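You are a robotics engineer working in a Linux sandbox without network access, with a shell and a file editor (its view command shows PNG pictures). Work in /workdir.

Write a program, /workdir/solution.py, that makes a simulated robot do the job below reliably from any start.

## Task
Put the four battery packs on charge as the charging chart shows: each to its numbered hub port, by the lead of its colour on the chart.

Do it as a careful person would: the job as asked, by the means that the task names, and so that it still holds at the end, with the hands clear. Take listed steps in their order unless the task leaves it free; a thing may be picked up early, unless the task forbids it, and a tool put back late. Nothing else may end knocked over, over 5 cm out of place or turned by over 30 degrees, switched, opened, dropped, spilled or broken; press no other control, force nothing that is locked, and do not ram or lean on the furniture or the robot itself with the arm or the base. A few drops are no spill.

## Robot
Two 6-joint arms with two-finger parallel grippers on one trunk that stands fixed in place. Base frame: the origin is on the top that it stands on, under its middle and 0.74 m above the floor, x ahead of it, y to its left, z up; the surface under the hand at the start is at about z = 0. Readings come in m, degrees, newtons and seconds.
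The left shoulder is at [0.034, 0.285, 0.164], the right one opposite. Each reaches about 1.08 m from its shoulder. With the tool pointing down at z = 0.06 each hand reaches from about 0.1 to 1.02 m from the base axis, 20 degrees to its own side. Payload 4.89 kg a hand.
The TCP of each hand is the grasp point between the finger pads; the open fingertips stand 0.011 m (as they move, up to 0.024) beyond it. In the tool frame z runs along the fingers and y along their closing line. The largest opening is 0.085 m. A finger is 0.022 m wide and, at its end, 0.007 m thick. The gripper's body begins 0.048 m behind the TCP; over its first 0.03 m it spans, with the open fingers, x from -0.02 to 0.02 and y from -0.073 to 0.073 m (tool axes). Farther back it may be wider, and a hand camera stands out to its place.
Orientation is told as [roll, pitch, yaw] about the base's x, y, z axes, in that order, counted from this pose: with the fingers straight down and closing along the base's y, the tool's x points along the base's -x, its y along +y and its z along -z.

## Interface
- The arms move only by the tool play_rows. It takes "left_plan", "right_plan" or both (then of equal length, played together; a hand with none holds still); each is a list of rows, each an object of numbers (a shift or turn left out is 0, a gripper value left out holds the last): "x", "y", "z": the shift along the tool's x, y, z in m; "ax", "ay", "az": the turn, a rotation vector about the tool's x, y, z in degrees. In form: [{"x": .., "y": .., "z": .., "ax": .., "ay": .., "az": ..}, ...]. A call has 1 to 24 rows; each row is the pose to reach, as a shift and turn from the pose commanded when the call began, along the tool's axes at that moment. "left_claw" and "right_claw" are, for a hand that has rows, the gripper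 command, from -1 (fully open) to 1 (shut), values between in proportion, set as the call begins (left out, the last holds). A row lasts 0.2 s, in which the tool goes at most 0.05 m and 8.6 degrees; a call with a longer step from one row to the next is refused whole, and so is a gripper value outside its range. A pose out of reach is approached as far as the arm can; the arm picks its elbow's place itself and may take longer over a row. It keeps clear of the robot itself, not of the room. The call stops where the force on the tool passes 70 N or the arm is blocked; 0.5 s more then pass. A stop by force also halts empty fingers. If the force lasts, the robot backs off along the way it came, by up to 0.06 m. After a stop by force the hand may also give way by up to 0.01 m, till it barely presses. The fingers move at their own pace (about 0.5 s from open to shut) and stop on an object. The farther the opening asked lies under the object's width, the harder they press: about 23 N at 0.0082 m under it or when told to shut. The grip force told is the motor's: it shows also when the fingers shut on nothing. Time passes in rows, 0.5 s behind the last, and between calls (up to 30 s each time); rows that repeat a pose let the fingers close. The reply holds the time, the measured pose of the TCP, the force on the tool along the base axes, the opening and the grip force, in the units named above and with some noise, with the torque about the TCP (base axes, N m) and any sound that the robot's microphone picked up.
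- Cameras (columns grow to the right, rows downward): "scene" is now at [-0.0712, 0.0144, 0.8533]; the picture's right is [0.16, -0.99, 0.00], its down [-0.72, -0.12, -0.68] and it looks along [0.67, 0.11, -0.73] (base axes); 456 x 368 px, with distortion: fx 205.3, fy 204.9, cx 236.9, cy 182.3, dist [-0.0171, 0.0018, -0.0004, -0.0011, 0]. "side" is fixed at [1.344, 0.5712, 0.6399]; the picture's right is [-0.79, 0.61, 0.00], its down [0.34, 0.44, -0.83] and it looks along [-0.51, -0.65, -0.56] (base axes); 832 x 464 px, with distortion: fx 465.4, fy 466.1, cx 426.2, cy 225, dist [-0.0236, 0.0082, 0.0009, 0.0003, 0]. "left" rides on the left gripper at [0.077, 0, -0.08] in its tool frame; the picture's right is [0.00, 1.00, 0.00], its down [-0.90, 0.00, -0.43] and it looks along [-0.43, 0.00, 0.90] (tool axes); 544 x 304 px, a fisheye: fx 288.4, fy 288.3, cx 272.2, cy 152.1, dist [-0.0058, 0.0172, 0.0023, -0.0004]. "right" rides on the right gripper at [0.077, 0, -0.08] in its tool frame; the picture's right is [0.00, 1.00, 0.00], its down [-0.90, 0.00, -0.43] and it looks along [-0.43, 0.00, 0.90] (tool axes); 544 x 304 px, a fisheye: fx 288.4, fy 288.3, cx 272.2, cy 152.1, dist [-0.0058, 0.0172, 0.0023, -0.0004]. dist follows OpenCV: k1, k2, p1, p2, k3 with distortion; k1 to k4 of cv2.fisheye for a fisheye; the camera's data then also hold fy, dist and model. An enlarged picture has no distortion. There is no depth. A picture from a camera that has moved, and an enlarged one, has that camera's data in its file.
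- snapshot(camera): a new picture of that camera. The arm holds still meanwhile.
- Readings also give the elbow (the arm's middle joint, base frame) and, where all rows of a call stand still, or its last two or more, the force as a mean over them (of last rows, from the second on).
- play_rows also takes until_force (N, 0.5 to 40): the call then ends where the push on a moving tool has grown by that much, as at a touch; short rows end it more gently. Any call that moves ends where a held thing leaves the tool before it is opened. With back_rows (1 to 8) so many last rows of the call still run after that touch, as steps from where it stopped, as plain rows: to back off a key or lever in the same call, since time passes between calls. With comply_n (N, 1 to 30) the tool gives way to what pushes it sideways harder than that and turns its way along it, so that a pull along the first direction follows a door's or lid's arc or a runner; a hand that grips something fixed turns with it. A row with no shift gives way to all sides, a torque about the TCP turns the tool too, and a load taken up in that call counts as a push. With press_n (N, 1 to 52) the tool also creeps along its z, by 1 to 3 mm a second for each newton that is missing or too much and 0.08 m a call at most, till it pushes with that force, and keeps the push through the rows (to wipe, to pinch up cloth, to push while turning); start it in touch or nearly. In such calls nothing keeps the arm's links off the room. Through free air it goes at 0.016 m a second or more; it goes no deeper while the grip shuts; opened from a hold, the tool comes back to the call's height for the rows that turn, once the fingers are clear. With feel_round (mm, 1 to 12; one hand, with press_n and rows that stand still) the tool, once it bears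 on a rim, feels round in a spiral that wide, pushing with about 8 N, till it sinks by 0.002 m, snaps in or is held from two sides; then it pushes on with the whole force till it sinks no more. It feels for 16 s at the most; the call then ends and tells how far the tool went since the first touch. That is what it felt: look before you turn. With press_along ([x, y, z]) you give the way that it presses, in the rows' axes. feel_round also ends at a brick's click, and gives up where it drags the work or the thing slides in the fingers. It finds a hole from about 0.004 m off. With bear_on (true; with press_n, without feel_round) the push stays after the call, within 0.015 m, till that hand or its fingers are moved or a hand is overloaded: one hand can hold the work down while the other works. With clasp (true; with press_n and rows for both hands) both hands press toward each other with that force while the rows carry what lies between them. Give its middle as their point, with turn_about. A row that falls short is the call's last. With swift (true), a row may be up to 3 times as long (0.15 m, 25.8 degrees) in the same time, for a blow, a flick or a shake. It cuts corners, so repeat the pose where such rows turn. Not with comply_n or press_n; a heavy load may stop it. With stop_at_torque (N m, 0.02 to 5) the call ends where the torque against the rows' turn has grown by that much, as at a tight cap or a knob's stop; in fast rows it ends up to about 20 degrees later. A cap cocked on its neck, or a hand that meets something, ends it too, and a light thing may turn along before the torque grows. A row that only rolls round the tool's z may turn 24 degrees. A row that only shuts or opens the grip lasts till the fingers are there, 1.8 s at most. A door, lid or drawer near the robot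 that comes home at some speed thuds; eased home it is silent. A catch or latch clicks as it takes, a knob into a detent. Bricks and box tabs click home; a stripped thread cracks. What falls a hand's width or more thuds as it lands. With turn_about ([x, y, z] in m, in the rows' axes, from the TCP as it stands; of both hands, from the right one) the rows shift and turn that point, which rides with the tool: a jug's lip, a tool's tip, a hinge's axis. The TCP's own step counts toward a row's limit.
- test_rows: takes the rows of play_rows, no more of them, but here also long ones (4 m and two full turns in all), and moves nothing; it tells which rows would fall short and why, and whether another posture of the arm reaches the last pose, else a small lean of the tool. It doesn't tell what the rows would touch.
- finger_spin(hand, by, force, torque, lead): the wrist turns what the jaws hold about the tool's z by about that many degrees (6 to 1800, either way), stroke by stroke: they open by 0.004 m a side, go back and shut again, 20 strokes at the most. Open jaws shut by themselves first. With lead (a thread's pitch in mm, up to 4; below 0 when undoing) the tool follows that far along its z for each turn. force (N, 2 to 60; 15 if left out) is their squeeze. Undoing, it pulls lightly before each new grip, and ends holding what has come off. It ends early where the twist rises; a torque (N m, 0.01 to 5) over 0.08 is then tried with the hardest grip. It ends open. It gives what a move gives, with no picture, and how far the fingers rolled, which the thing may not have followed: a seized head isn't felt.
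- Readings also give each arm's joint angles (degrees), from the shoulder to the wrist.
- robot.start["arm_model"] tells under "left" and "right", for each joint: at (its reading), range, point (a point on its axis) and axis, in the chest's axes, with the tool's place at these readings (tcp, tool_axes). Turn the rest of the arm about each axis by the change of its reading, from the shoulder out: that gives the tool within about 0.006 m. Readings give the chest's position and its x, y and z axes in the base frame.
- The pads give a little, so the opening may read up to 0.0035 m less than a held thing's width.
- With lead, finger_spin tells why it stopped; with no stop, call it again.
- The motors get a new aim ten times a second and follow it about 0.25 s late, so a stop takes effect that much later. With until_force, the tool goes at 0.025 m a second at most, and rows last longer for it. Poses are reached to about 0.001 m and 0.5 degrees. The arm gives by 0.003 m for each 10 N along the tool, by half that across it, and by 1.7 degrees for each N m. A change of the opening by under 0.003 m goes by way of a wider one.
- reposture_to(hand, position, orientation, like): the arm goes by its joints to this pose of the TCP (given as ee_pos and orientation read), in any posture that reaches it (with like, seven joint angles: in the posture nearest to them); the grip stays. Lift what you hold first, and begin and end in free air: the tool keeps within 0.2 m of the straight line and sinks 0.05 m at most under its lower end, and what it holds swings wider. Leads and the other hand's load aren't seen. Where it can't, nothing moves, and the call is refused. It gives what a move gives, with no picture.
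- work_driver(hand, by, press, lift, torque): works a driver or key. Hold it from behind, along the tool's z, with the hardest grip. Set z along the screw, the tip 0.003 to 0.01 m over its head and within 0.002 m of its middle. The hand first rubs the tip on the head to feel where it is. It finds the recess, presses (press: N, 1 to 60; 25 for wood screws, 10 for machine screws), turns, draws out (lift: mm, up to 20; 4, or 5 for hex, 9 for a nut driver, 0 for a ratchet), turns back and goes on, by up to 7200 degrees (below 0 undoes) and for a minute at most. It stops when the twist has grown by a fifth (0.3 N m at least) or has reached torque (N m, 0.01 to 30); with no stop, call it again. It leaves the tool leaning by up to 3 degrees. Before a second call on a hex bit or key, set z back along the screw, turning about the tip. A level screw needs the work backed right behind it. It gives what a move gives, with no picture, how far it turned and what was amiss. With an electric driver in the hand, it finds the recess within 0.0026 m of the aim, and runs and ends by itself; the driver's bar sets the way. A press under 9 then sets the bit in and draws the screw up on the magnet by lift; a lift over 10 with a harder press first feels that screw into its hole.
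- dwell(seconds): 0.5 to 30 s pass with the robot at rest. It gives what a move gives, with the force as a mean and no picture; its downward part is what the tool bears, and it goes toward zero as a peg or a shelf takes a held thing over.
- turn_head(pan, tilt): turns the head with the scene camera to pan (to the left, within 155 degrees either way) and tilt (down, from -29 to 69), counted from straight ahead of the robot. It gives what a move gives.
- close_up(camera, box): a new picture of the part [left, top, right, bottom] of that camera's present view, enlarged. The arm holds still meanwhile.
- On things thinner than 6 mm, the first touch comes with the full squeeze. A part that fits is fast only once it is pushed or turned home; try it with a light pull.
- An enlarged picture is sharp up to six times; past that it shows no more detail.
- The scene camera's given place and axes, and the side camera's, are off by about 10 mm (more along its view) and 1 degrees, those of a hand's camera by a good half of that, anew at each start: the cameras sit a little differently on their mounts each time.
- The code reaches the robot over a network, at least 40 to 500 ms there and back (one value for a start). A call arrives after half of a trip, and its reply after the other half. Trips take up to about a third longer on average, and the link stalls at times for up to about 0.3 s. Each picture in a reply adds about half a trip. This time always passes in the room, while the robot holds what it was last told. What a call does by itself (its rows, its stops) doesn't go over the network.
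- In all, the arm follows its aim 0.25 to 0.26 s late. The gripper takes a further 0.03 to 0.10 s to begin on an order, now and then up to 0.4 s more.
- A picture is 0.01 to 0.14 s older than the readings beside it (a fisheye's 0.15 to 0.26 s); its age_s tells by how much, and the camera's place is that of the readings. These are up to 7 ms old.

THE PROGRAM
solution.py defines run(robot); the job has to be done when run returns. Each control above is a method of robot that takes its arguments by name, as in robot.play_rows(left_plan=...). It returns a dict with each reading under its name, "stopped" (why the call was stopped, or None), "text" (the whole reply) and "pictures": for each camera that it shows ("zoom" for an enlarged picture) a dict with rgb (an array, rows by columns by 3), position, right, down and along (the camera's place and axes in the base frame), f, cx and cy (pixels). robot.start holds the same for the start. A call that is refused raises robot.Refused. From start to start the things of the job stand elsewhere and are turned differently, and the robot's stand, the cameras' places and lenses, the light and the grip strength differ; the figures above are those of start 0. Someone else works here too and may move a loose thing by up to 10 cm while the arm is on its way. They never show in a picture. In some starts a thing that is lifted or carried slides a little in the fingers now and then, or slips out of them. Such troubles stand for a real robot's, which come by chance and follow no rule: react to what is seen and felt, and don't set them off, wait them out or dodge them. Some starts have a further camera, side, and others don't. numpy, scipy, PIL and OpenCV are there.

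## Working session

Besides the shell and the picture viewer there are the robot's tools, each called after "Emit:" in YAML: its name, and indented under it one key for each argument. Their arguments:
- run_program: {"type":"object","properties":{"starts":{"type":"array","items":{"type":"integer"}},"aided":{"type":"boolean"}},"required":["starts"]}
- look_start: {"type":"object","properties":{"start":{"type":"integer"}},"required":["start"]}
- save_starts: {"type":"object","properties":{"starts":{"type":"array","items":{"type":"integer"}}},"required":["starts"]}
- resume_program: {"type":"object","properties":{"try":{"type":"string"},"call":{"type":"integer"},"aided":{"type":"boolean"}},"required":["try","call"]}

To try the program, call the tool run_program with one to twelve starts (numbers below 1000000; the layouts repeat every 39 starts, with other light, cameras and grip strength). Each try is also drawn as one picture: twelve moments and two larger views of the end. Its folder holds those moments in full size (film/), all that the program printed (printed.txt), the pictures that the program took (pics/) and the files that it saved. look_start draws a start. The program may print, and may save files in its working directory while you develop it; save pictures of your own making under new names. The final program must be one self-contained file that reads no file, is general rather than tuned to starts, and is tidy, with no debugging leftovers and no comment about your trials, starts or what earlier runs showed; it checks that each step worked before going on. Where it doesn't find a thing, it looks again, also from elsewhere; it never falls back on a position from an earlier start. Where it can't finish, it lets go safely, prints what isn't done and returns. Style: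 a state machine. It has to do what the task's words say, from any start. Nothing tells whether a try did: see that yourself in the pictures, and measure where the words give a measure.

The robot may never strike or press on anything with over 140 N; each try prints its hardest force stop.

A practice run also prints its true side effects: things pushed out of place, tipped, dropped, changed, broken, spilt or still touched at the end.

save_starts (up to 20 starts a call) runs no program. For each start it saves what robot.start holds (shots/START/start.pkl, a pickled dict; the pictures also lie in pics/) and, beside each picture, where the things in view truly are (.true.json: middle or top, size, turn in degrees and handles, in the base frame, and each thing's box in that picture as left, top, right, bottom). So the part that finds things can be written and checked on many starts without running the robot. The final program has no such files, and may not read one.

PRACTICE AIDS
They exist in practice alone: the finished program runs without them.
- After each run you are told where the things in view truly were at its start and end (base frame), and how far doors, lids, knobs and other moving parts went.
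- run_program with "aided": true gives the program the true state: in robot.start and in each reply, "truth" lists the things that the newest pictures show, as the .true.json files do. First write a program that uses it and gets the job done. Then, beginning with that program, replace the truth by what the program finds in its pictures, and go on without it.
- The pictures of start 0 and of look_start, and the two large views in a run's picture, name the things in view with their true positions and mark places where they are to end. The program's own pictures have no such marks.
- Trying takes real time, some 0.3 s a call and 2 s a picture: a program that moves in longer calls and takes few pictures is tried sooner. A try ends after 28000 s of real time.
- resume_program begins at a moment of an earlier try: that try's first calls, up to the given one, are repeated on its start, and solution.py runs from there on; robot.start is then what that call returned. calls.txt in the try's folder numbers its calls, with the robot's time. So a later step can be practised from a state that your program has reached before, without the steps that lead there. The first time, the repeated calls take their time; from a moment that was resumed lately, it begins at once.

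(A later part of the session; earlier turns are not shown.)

View /workdir/tmp/sides0.png

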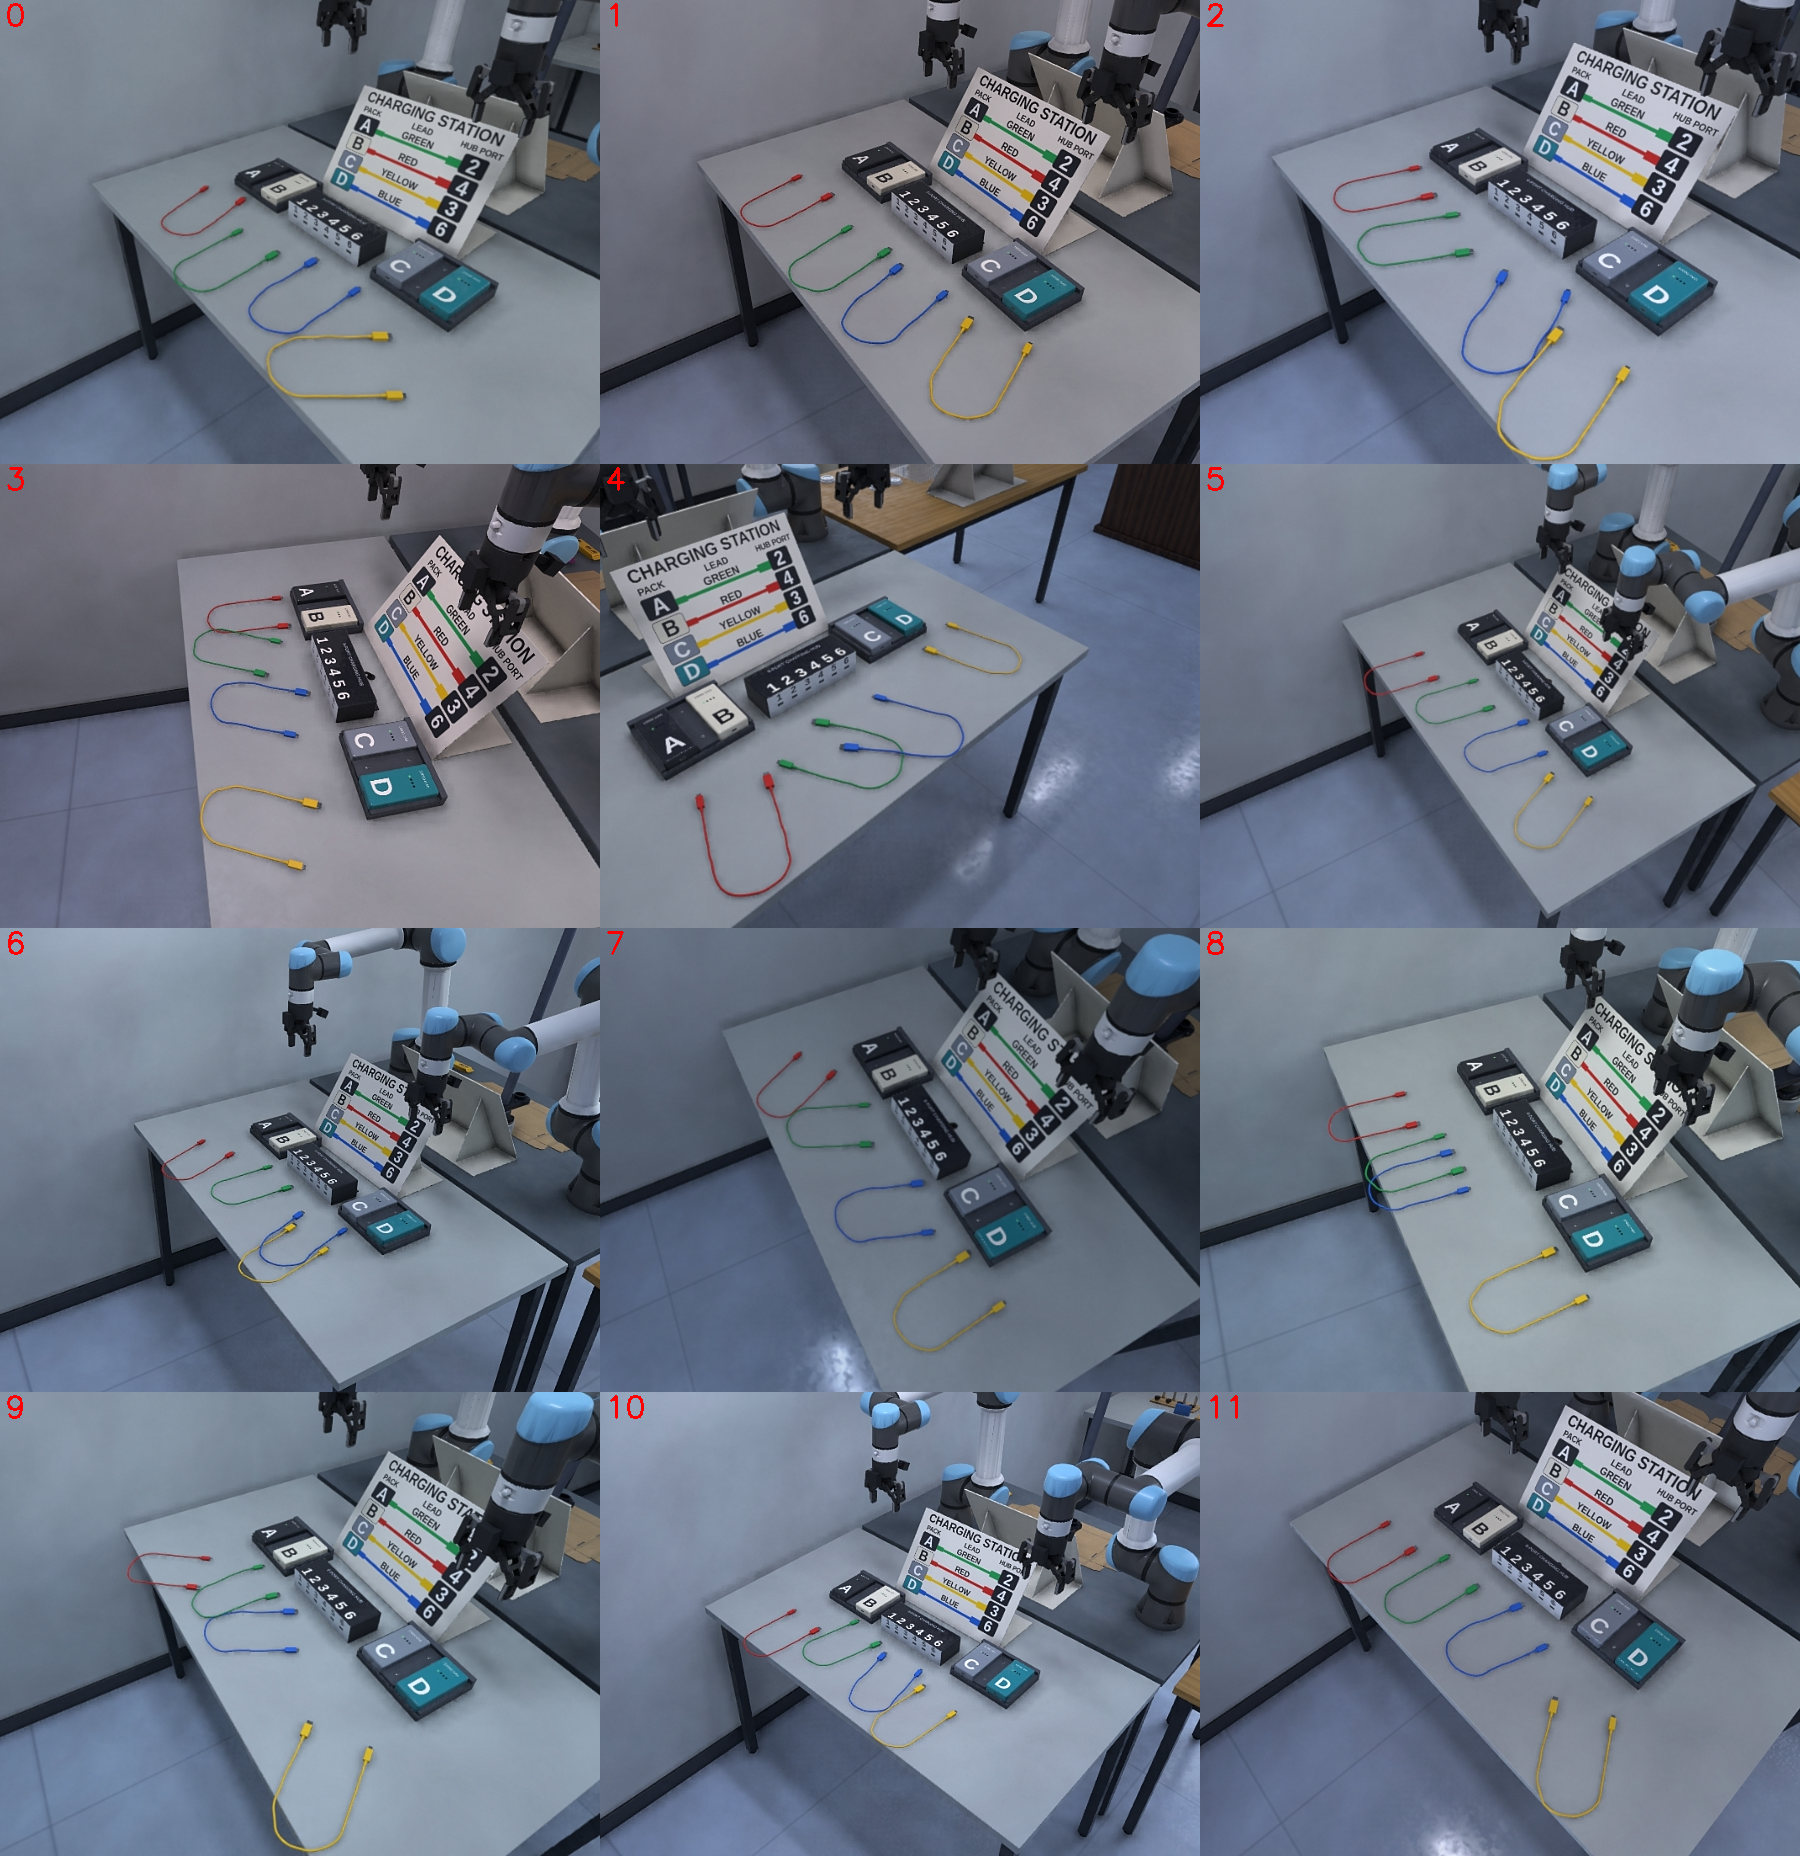

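View /workdir/tmp/sides12.png

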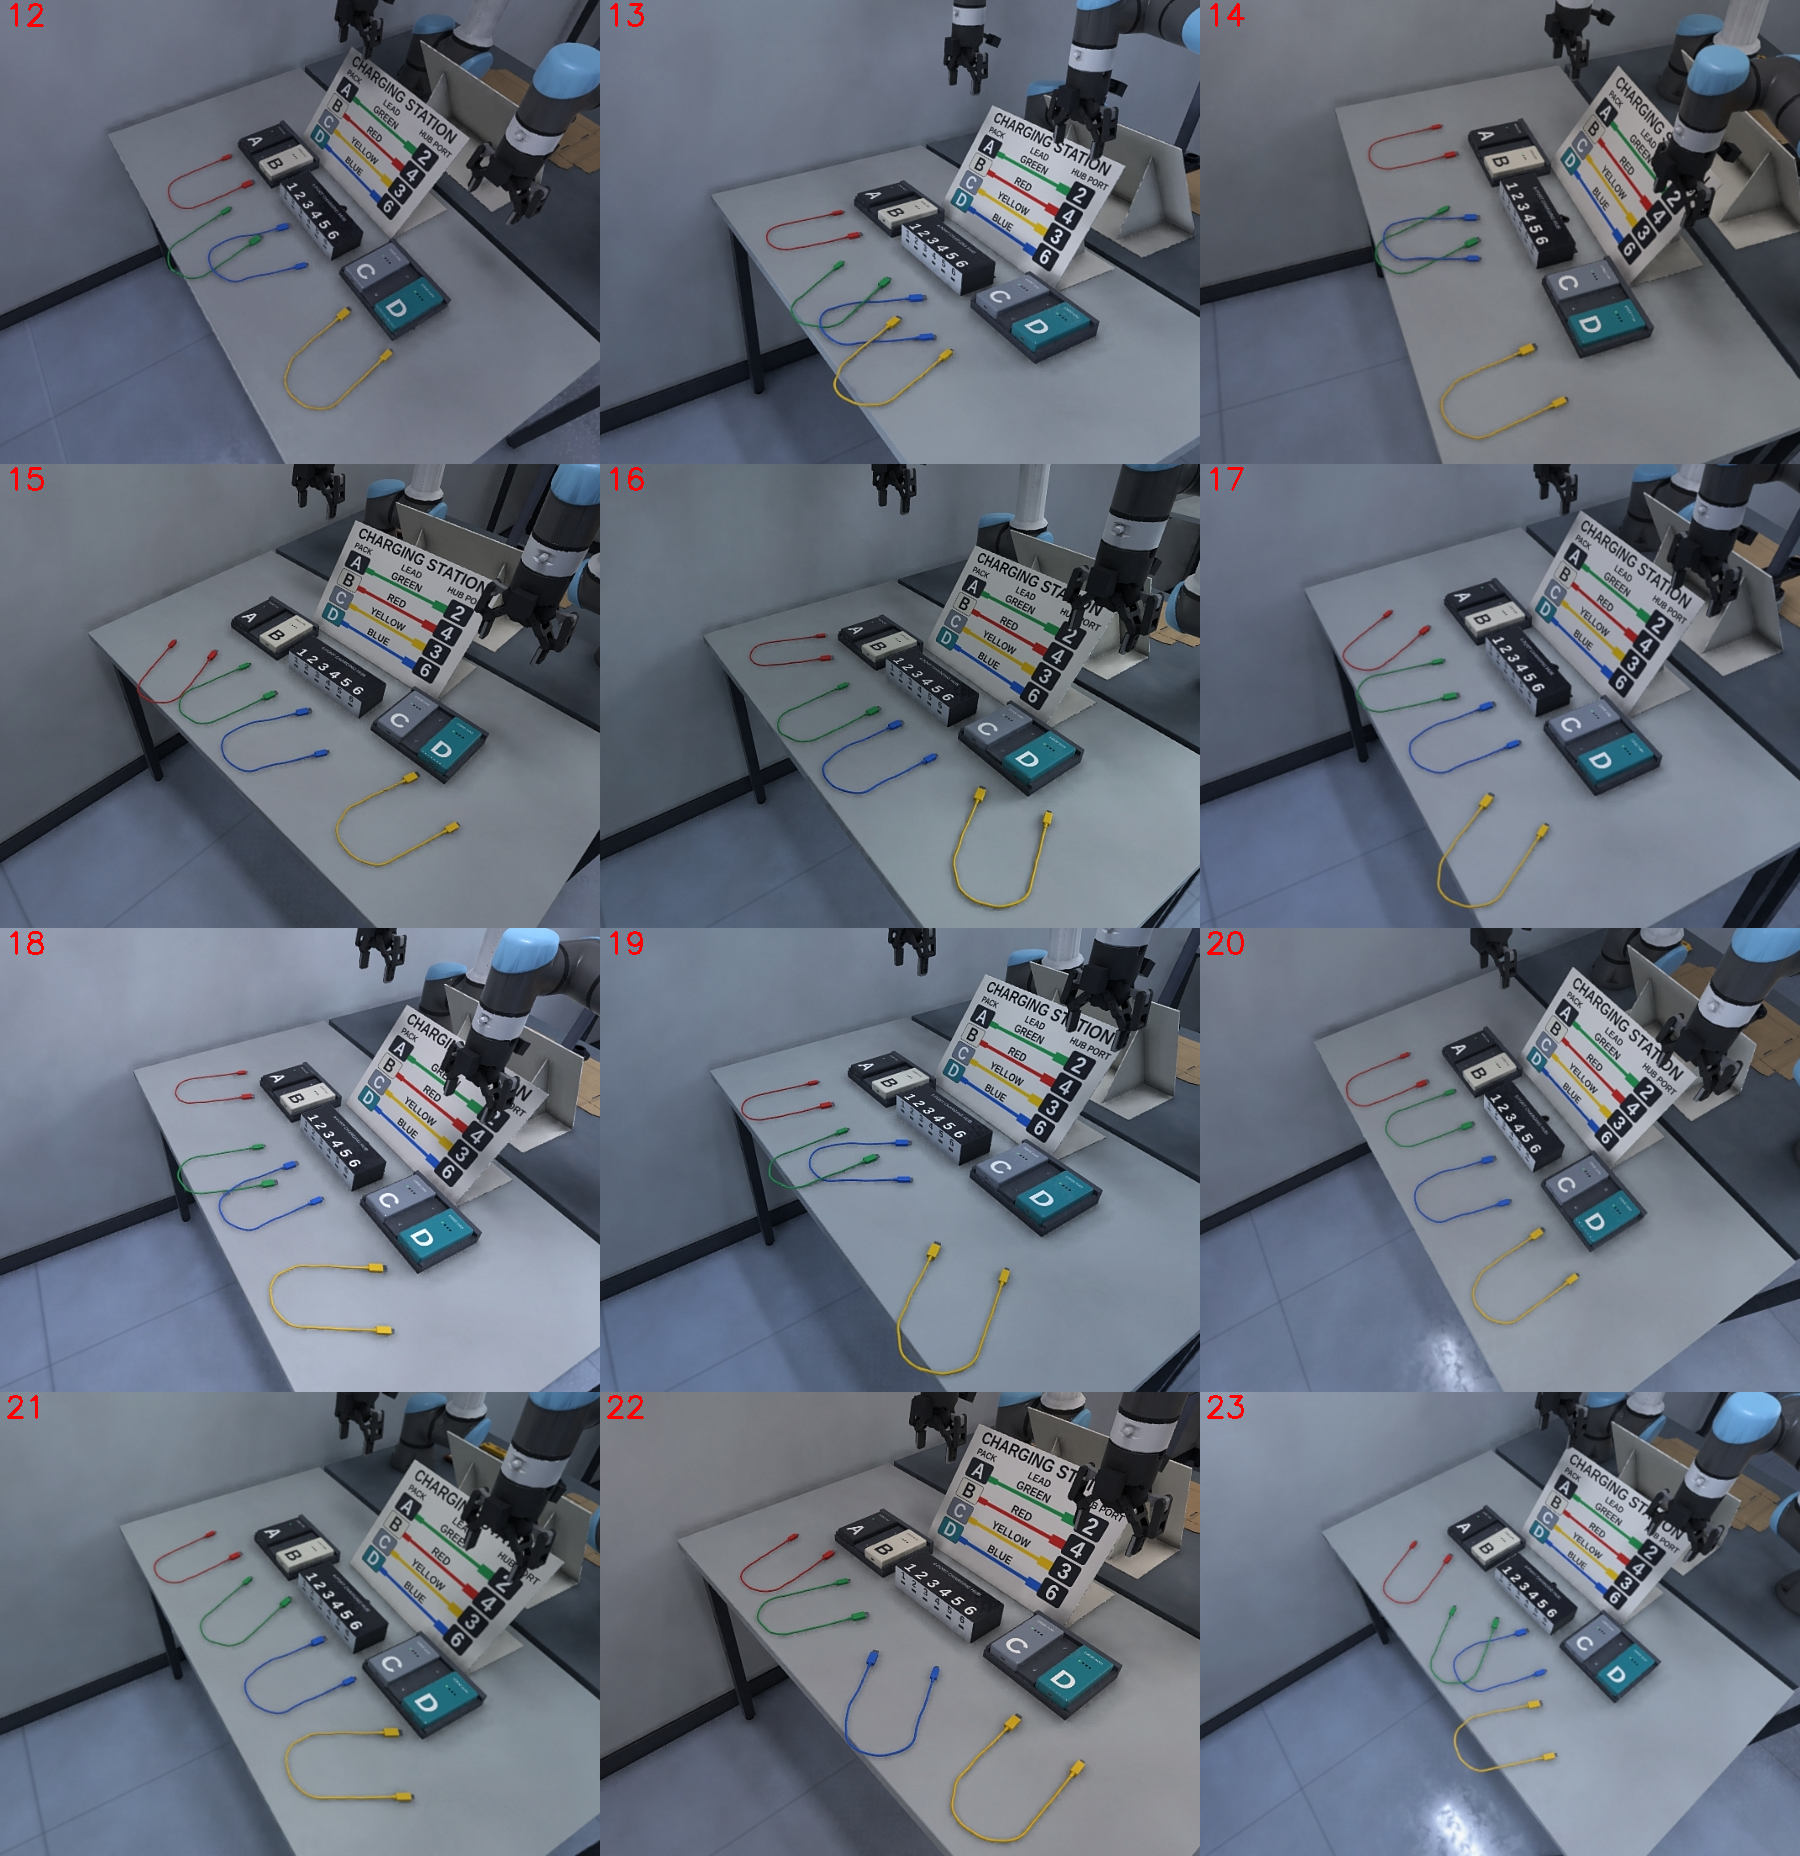

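View /workdir/tmp/sides24.png

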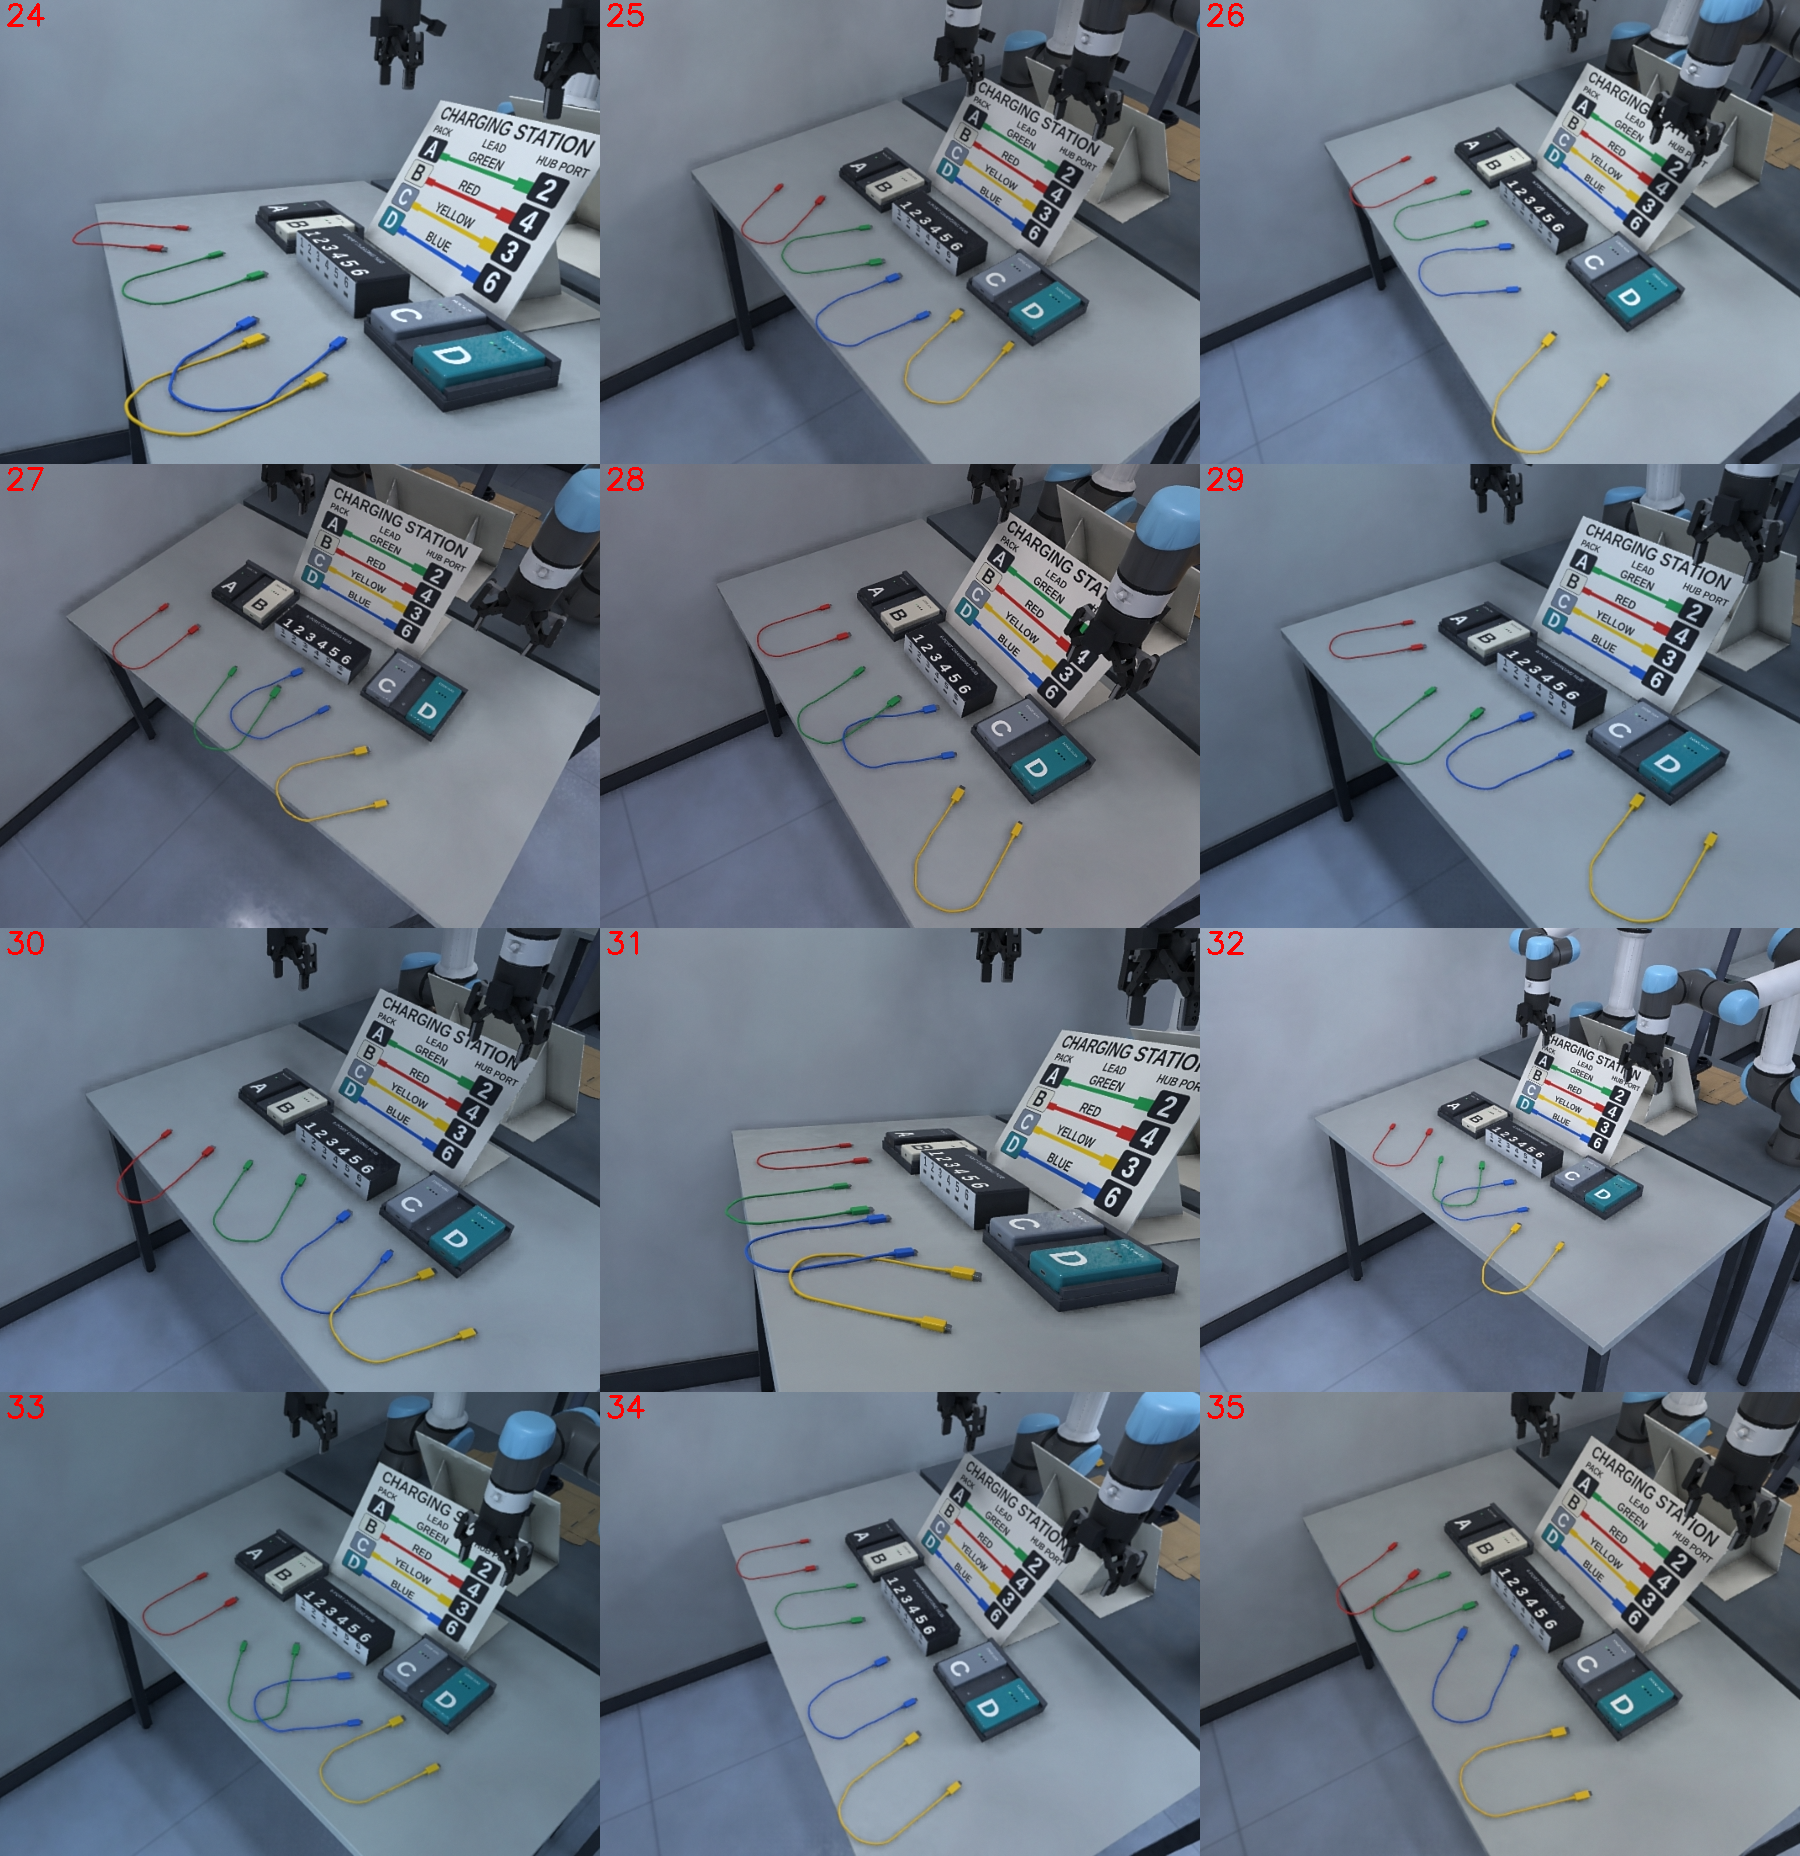

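```bash
cd /workdir; mkdir -p dev; cat > dev/kin.py <<'E'
import numpy as np, pickle
from scipy.spatial.transform import Rotation as Rot
R0=np.diag([-1.,1,-1])
def ori(roll,pitch,yaw): return Rot.from_euler('xyz',[roll,pitch,yaw],degrees=True).as_matrix()@R0
class Kin:
    def __init__(s,m,chest):
        s.idx=[0,1,3,4,5,6]
        s.at=np.radians(np.array(m['at'])[s.idx]); s.rng=np.radians(np.array(m['range'])[s.idx])
        s.pt=np.array(m['point'])[s.idx]+chest; s.ax=np.array(m['axis'])[s.idx]
        s.ax/=np.linalg.norm(s.ax,axis=1)[:,None]
        s.tcp=np.array(m['tcp'])+chest; s.R=np.array(m['tool_axes']).T
    def fk(s,q):
        R=np.eye(3); t=np.zeros(3); P=[];A=[]
        for i in range(6):
            P.append(R@s.pt[i]+t); A.append(R@s.ax[i])
            Ri=Rot.from_rotvec(s.ax[i]*(q[i]-s.at[i])).as_matrix()
            t=t+R@(s.pt[i]-Ri@s.pt[i]); R=R@Ri
        return R@s.tcp+t,R@s.R,np.array(P),np.array(A)
    def ik(s,p,R,q=None):
        q=s.at.copy() if q is None else q.copy()
        for it in range(80):
            pp,RR,P,A=s.fk(q)
            e=np.r_[p-pp,0.3*Rot.from_matrix(R@RR.T).as_rotvec()]
            if np.linalg.norm(e)<1e-4: break
            J=np.vstack([np.cross(A,pp-P).T,0.3*A.T])
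            dq=J.T@np.linalg.solve(J@J.T+1e-4*np.eye(6),e)
            q=np.clip(q+dq*min(1,0.3/np.abs(dq).max()),s.rng[:,0],s.rng[:,1])
        return q,np.linalg.norm(e)
if __name__=='__main__':
    d=pickle.load(open('shots/0/start.pkl','rb'))
    for h in ['left','right']:
        k=Kin(d['arm_model'][h],np.array(d['chest position']))
        sg=1 if h=='left' else -1
        for p,o in [((0.75,-0.05,0.03),(0,0,0)),((0.85,-0.05,0.1),(0,0,-170*sg)),((0.8,-0.05,0.1),(0,20,-180*sg)),((0.8,-0.05,0.1),(0,-20,-180*sg)),((0.8,-0.05,0.15),(0,-30,-180*sg)),((0.97,0.29*sg,0.01),(0,0,0)),((0.97,0.29*sg,0.01),(0,-15,0)),((0.9,0.0,0.01),(0,0,0)),((0.9,0.0,0.01),(0,-15,0))]:
            q0=k.at.copy(); q0[5]+=np.radians(o[2])*sg*0.9
            q,e=k.ik(np.array(p),ori(*o),q0)
            print(h,p,o,np.degrees(q).round(),round(e,4),k.fk(q)[2][2:4].round(2).tolist())
E
python3 dev/kin.py
```

```text
left (0.75, -0.05, 0.03) (0, 0, 0) [ 25.  56.  53. 109.  90.  25.] 0.0 [[0.38, 0.26, 0.4], [0.71, 0.11, 0.27]]
left (0.85, -0.05, 0.1) (0, 0, -170) [  22.   82.    2.   72.   90. -148.] 0.1264 [[0.45, 0.25, 0.22], [0.81, 0.11, 0.26]]
left (0.8, -0.05, 0.1) (0, 20, -180) [  26.   52.   58.  128.   99. -155.] 0.0 [[0.36, 0.27, 0.43], [0.69, 0.11, 0.3]]
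left (0.8, -0.05, 0.1) (0, -20, -180) [  16.  112.    2.  -66.   77. -156.] 0.8725 [[0.44, 0.31, 0.0], [0.78, 0.21, -0.15]]
left (0.8, -0.05, 0.15) (0, -30, -180) [  15.  112.    2.  -66.   73. -159.] 0.8259 [[0.44, 0.31, 0.0], [0.79, 0.22, -0.15]]
left (0.97, 0.29, 0.01) (0, 0, 0) [-0. 79. 10. 89. 90. -0.] 0.0 [[0.48, 0.41, 0.24], [0.87, 0.42, 0.25]]
left (0.97, 0.29, 0.01) (0, -15, 0) [ -0.  64.  46. 125.  90.  -0.] 0.0 [[0.44, 0.41, 0.35], [0.81, 0.42, 0.22]]
left (0.9, 0.0, 0.01) (0, 0, 0) [18. 92.  2. 75. 90. 18.] 0.1126 [[0.46, 0.28, 0.15], [0.83, 0.16, 0.13]]
left (0.9, 0.0, 0.01) (0, -15, 0) [ 20.  69.  35. 119.  95.  19.] 0.0 [[0.43, 0.28, 0.32], [0.79, 0.15, 0.22]]
right (0.75, -0.05, 0.03) (0, 0, 0) [ 18.  49.  67. 116.  90.  18.] 0.0 [[0.36, -0.31, 0.44], [0.7, -0.2, 0.27]]
right (0.85, -0.05, 0.1) (0, 0, 170) [  16.   61.   34.   94.   90. -154.] 0.0 [[0.41, -0.31, 0.37], [0.79, -0.2, 0.34]]
right (0.8, -0.05, 0.1) (0, 20, 180) [  19.   44.   72.  135.   96. -162.] 0.0001 [[0.34, -0.32, 0.47], [0.67, -0.2, 0.29]]
right (0.8, -0.05, 0.1) (0, -20, 180) [  16.   78.    2.   55.   85. -165.] 0.0605 [[0.46, -0.3, 0.25], [0.83, -0.2, 0.32]]
right (0.8, -0.05, 0.15) (0, -30, 180) [   9.  112.    2.  -66.   77. -163.] 0.8114 [[0.45, -0.35, 0.0], [0.8, -0.29, -0.15]]
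right (0.97, -0.29, 0.01) (0, 0, 0) [-0. 79. 10. 89. 90. -0.] 0.0001 [[0.48, -0.41, 0.24], [0.87, -0.42, 0.25]]
right (0.97, -0.29, 0.01) (0, -15, 0) [ -0.  64.  46. 125.  90.  -0.] 0.0 [[0.44, -0.41, 0.35], [0.81, -0.42, 0.22]]
right (0.9, 0.0, 0.01) (0, 0, 0) [18. 92.  2. 75. 90. 18.] 0.1116 [[0.46, -0.28, 0.15], [0.83, -0.16, 0.12]]
right (0.9, 0.0, 0.01) (0, -15, 0) [ 20.  69.  35. 119.  95.  19.] 0.0 [[0.43, -0.28, 0.32], [0.79, -0.15, 0.22]]
```

```bash
cd /workdir; cat > dev/lib0.py <<'E'
import numpy as np, cv2, pickle, time
from scipy.spatial.transform import Rotation as Rot
R0=np.diag([-1.,1,-1])
np.set_printoptions(precision=4,suppress=True,linewidth=200)
def ori(roll,pitch,yaw): return Rot.from_euler('xyz',[roll,pitch,yaw],degrees=True).as_matrix()@R0
class Bot:
    def __init__(s,robot):
        s.r=robot; s.last=robot.start; s.n=0; s.log=[]
    def pose(s,h): return np.array(s.last[h+'_ee_pos']),ori(*s.last[h+'_orientation'])
    def call(s,name,**k):
        r=getattr(s.r,name)(**k)
        if 'left_ee_pos' in r: s.last=r
        return r
    def goto(s,h,p,R=None,step=0.04,astep=8,**k):
        for it in range(10):
            p0,Ra=s.pose(h)
            if R is None: R=Ra
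            d=Ra.T@(np.array(p)-p0); rv=np.degrees(Rot.from_matrix(Ra.T@R).as_rotvec())
            n=int(max(1,np.ceil(np.linalg.norm(d)/step),np.ceil(np.linalg.norm(rv)/astep)))
            rows=[dict(zip(['x','y','z','ax','ay','az'],map(float,np.r_[d,rv]*(i+1)/n))) for i in range(min(n,24))]
            r=s.call('play_rows',**{h+'_plan':rows},**k)
            if n<=24 or r['stopped']: break
        if r['stopped']: print('stopped',r['stopped'])
        return r
    def show(s,h,tag=''):
        l=s.last
        print(tag,'t',l['time_s'],l[h+'_ee_pos'],l[h+'_orientation'],'F',l[h+'_wrist_force'],'T',l[h+'_ft_torque'],'gap',l[h+'_finger_gap'],l[h+'_finger_force'],l.get('stopped'))
    def snap(s,cam,tag,box=None):
        r=s.call('snapshot',camera=cam) if box is None else s.call('close_up',camera=cam,box=[int(b) for b in box])
        p=r['pictures'][cam if box is None else 'zoom']
        pickle.dump(dict(pic=p,reply={k:v for k,v in r.items() if k!='pictures'},last={k:v for k,v in s.last.items() if k!='pictures'}),open(f'x_{tag}.pkl','wb'))
        cv2.imwrite(f'x_{tag}.png',p['rgb'][:,:,::-1])
        return p
def project(pic,P):
    P=np.atleast_2d(P)-pic['position']
    c=np.stack([P@pic['right'],P@pic['down'],P@pic['along']],-1)
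    fy=pic.get('fy',pic['f'])
    if pic.get('model')=='fisheye':
        r=np.hypot(c[:,0],c[:,1]); th=np.arctan2(r,c[:,2]); k=pic['dist']
        td=th*(1+k[0]*th**2+k[1]*th**4+k[2]*th**6+k[3]*th**8)
        xy=c[:,:2]*(td/np.maximum(r,1e-9))[:,None]
    else: xy=c[:,:2]/c[:,2:]
    return xy*[pic['f'],fy]+[pic['cx'],pic['cy']]
E
cat > dev/e1.py <<'E'
def run(robot):
    b=Bot(robot)
    print([t['name'] for t in robot.start['truth']])
    r=b.goto('right',[0.75,-0.2,0.3],ori(0,0,90))
    print(r['text']); print(r.keys(), r['pictures'].keys())
    b.goto('right',[0.85,-0.05,0.2],ori(0,0,175))
    b.show('right')
    b.snap('right','a')
    b.goto('right',[0.85,-0.05,0.06],ori(0,0,178))
    b.show('right')
    p=b.snap('right','b')
    u=project(p,[0.72,-0.05,0.03])[0]; print(u)
    z=b.snap('right','c',[u[0]-90,max(0,u[1]-50),u[0]+90,u[1]+50])
    print({k:(v if k!='rgb' else v.shape) for k,v in z.items()})
    print(b.last.get('truth'))
    b.goto('right',[0.85,-0.25,0.06],ori(0,0,178))
    p=b.snap('right','d')
    u=project(p,[0.73,-0.3,0.03])[0]; print(u)
    z=b.snap('right','e',[u[0]-100,max(0,u[1]-50),u[0]+100,u[1]+50])
    b.goto('left',[0.78,0.28,0.2],ori(0,0,-38))
    b.goto('left',[0.80,0.27,0.05],ori(0,0,-38))
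    p=b.snap('left','f')
    u=project(p,[0.83,0.243,0.005])[0]; print(u)
    z=b.snap('left','g',[u[0]-45,max(0,u[1]-45),u[0]+45,u[1]+45])
    print({k:(v if k!='rgb' else v.shape) for k,v in z.items()})
    b.show('left')
E
cat dev/lib0.py dev/e1.py > solution.py
```

```text
(no output)
```

Emit:
run_program:
  starts: [0]
  aided: true

```text
start 0: the program crashed; ended at 10 s after 6 calls; force stops 0; side effects: sb leaflet is still touched; picture: runs/003_start0/film.png
truly, at the start (base frame, m): green lead middle [0.982, -0.126, 0.002]; large green plug middle [0.853, -0.075, 0.005], turned 95.0 degrees; small green plug middle [0.864, -0.199, 0.004], turned 95.0 degrees; red lead middle [0.914, -0.327, 0.002]; large red plug middle [0.777, -0.31, 0.005], turned 110.0 degrees; small red plug middle [0.82, -0.427, 0.004], turned 110.0 degrees; yellow lead middle [0.978, 0.205, 0.002]; large yellow plug middle [0.843, 0.233, 0.005], turned 52.0 degrees; small yellow plug middle [0.92, 0.33, 0.004], turned 52.0 degrees; blue lead middle [0.92, 0.066, 0.002]; large blue plug middle [0.801, -0.003, 0.005], turned 93.0 degrees; small blue plug middle [0.794, 0.12, 0.004], turned 93.0 degrees; battery pack middle [0.66, 0.15, 0.028], turned 90.0 degrees; charging chart middle [0.471, -0.021, 0.133], turned 92.0 degrees; battery pack middle [0.66, 0.26, 0.028], turned 90.0 degrees; battery pack middle [0.66, -0.25, 0.028], turned 90.0 degrees
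truly, at the end (base frame, m): green lead middle [0.982, -0.126, 0.002]; large green plug middle [0.853, -0.075, 0.005], turned 95.0 degrees; small green plug middle [0.864, -0.199, 0.004], turned 95.0 degrees; red lead middle [0.914, -0.327, 0.002]; large red plug middle [0.777, -0.31, 0.005], turned 110.0 degrees; small red plug middle [0.82, -0.427, 0.004], turned 110.0 degrees; yellow lead middle [0.978, 0.205, 0.002]; large yellow plug middle [0.843, 0.233, 0.005], turned 52.0 degrees; small yellow plug middle [0.92, 0.33, 0.004], turned 52.0 degrees; blue lead middle [0.92, 0.066, 0.002]; large blue plug middle [0.801, -0.003, 0.005], turned 93.0 degrees; small blue plug middle [0.794, 0.12, 0.004], turned 93.0 degrees; battery pack middle [0.66, -0.25, 0.028], turned 90.0 degrees; battery pack middle [0.66, 0.15, 0.028], turned 90.0 degrees; charging chart middle [0.471, -0.021, 0.133], turned 92.0 degrees; battery pack middle [0.66, 0.26, 0.028], turned 90.0 degrees
2
right_finger_force: 0.0
right_joint angles: [7.0, 31.0, 0.0, 56.9, 87.7, 89.8, -83.0]
right_elbow: [0.2764, -0.3848, 0.5285]
right joints allow a turn about the tool's z of: [250.0, -90.0]
chest position: [0.0, -0.0001, 0.164]
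chest axes: [[1.0, 0.0001, 0.0], [-0.0001, 1.0, 0.0], [0.0, 0.0, 1.0]]
head pan, tilt: [9.2, 46.9]
dict_keys(['stopped', 'text', 'time_s', 'left_ee_pos', 'left_orientation', 'left_wrist_force', 'left_ft_torque', 'left_finger_gap', 'left_finger_force', 'left_joint angles', 'left_elbow', 'right_ee_pos', 'right_orientation', 'right_wrist_force', 'right_ft_torque', 'right_finger_gap', 'right_finger_force', 'right_joint angles', 'right_elbow', "right joints allow a turn about the tool's z of", 'chest position', 'chest axes', 'head pan, tilt', 'truth', 'pictures']) dict_keys([])
stopped stopped in row 11 (right hand): the arm was blocked (upper arm on something outside); the commanded pose is now the measured one
 t 7.0 [0.8326, -0.0682, 0.2305] [0.2, 0.8, 164.7] F [-0.4, -0.1, -0.2] T [0.03, -0.02, 0.01] gap 0.0852 0.1 stopped in row 11 (right hand): the arm was blocked (upper arm on something outside); the commanded pose is now the measured one
stopped stopped in row 5 (right hand): the arm was blocked (upper arm on something outside); the commanded pose is now the measured one
 t 8.9 [0.8446, -0.0544, 0.1262] [0.0, 0.8, 173.3] F [0.5, -0.2, 3.4] T [-0.02, -0.05, 0.05] gap 0.0852 0.3 stopped in row 5 (right hand): the arm was blocked (upper arm on something outside); the commanded pose is now the measured one
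[284.2684 272.87  ]
Traceback (most recent call last):
  File "solution.py", line 56, in run
    z=b.snap('right','c',[u[0]-90,max(0,u[1]-50),u[0]+90,u[1]+50])
  File "solution.py", line 29, in snap
    r=s.call('snapshot',camera=cam) if box is None else s.call('close_up',camera=cam,box=[int(b) for b in box])
                                                        ~~~~~~^^^^^^^^^^^^^^^^^^^^^^^^^^^^^^^^^^^^^^^^^^^^^^^^^
  File "solution.py", line 11, in call
    r=getattr(s.r,name)(**k)
Refused: 322 is not a number from 0 to 304
```

```bash
cd /workdir; ls runs/003_start0 runs/003_start0/*/; cat runs/003_start0/calls.txt | cut -c1-200; ls; python3 - <<'E'
import pickle,cv2,numpy as np
ims=[]
for s in [0,4,8,12,24,31]:
    d=pickle.load(open(f'shots/{s}/start.pkl','rb'))
    ims.append(d['pictures']['scene']['rgb'][:,:,::-1])
cv2.imwrite('tmp/a.png',np.vstack([np.hstack(ims[:3]),np.hstack(ims[3:])]))
E
```

```text
runs/003_start0:
calls.txt
film
film.png
pics
printed.txt
solution.py
x_a.pkl
x_a.png
x_b.pkl
x_b.png

runs/003_start0/film/:
00_0s.png
01_0s.png
02_0s.png
03_7s.png
04_7s.png
05_7s.png
06_7s.png
07_7s.png
08_7s.png
09_10s.png
10_10s.png
11_10s.png

runs/003_start0/pics/:
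000_left.json
000_left.png
000_right.json
000_right.png
000_scene.json
000_scene.png
000_side.json
000_side.png
004_right.json
004_right.png
006_right.json
006_right.png
1 3.3 s play_rows
2 7.0 s play_rows
3 7.2 s snapshot
4 8.9 s play_rows
5 9.1 s snapshot
dev
pics
runs
shots
solution.py
start0
tmp
```

View /workdir/tmp/a.png

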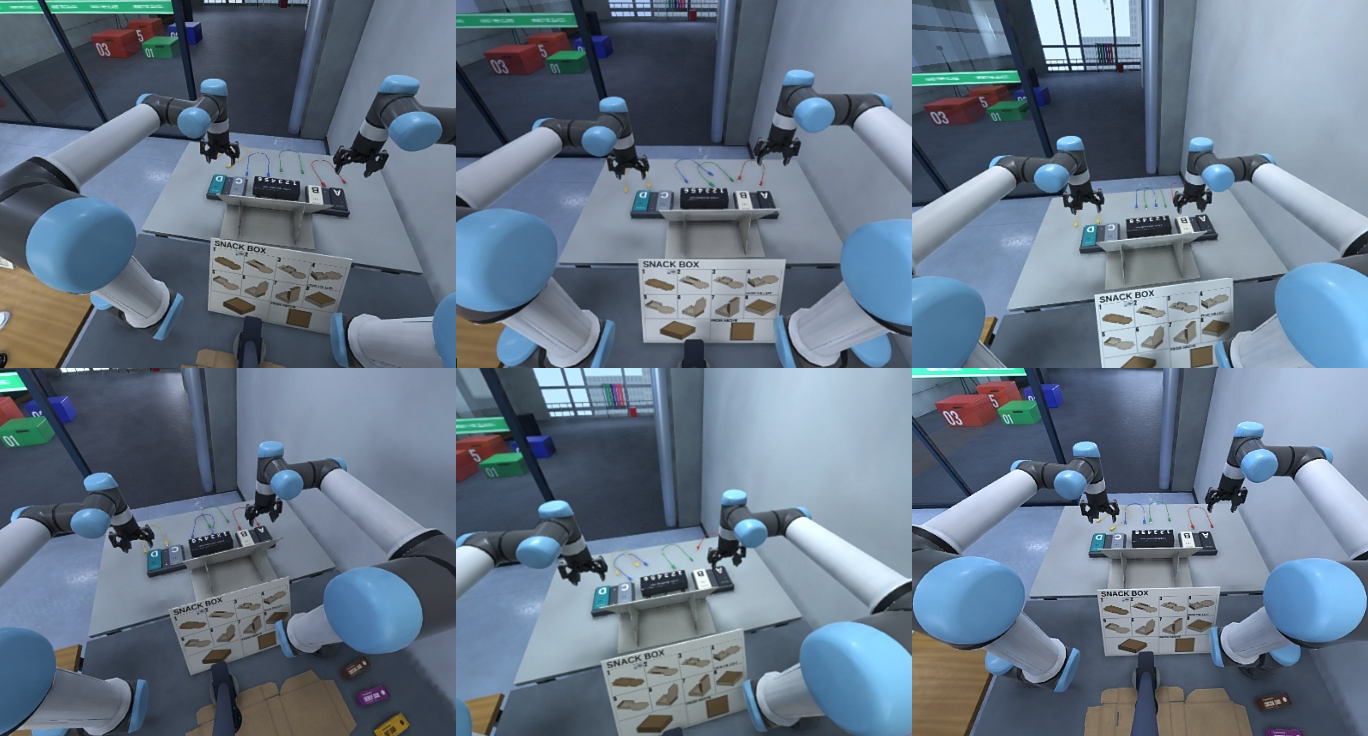

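View /workdir/runs/003_start0/film.png

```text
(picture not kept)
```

```bash
cd /workdir; python3 - <<'E'
import pickle,cv2,numpy as np
d=pickle.load(open(f'shots/0/start.pkl','rb'))
a=cv2.resize(d['pictures']['scene']['rgb'][168:368,180:380,::-1],None,fx=3,fy=3,interpolation=cv2.INTER_CUBIC)
b=cv2.resize(d['pictures']['side']['rgb'][40:240,520:720,::-1],None,fx=3,fy=3,interpolation=cv2.INTER_CUBIC)
cv2.imwrite('tmp/a.png',np.hstack([a,b]))
E
```

```text
(no output)
```

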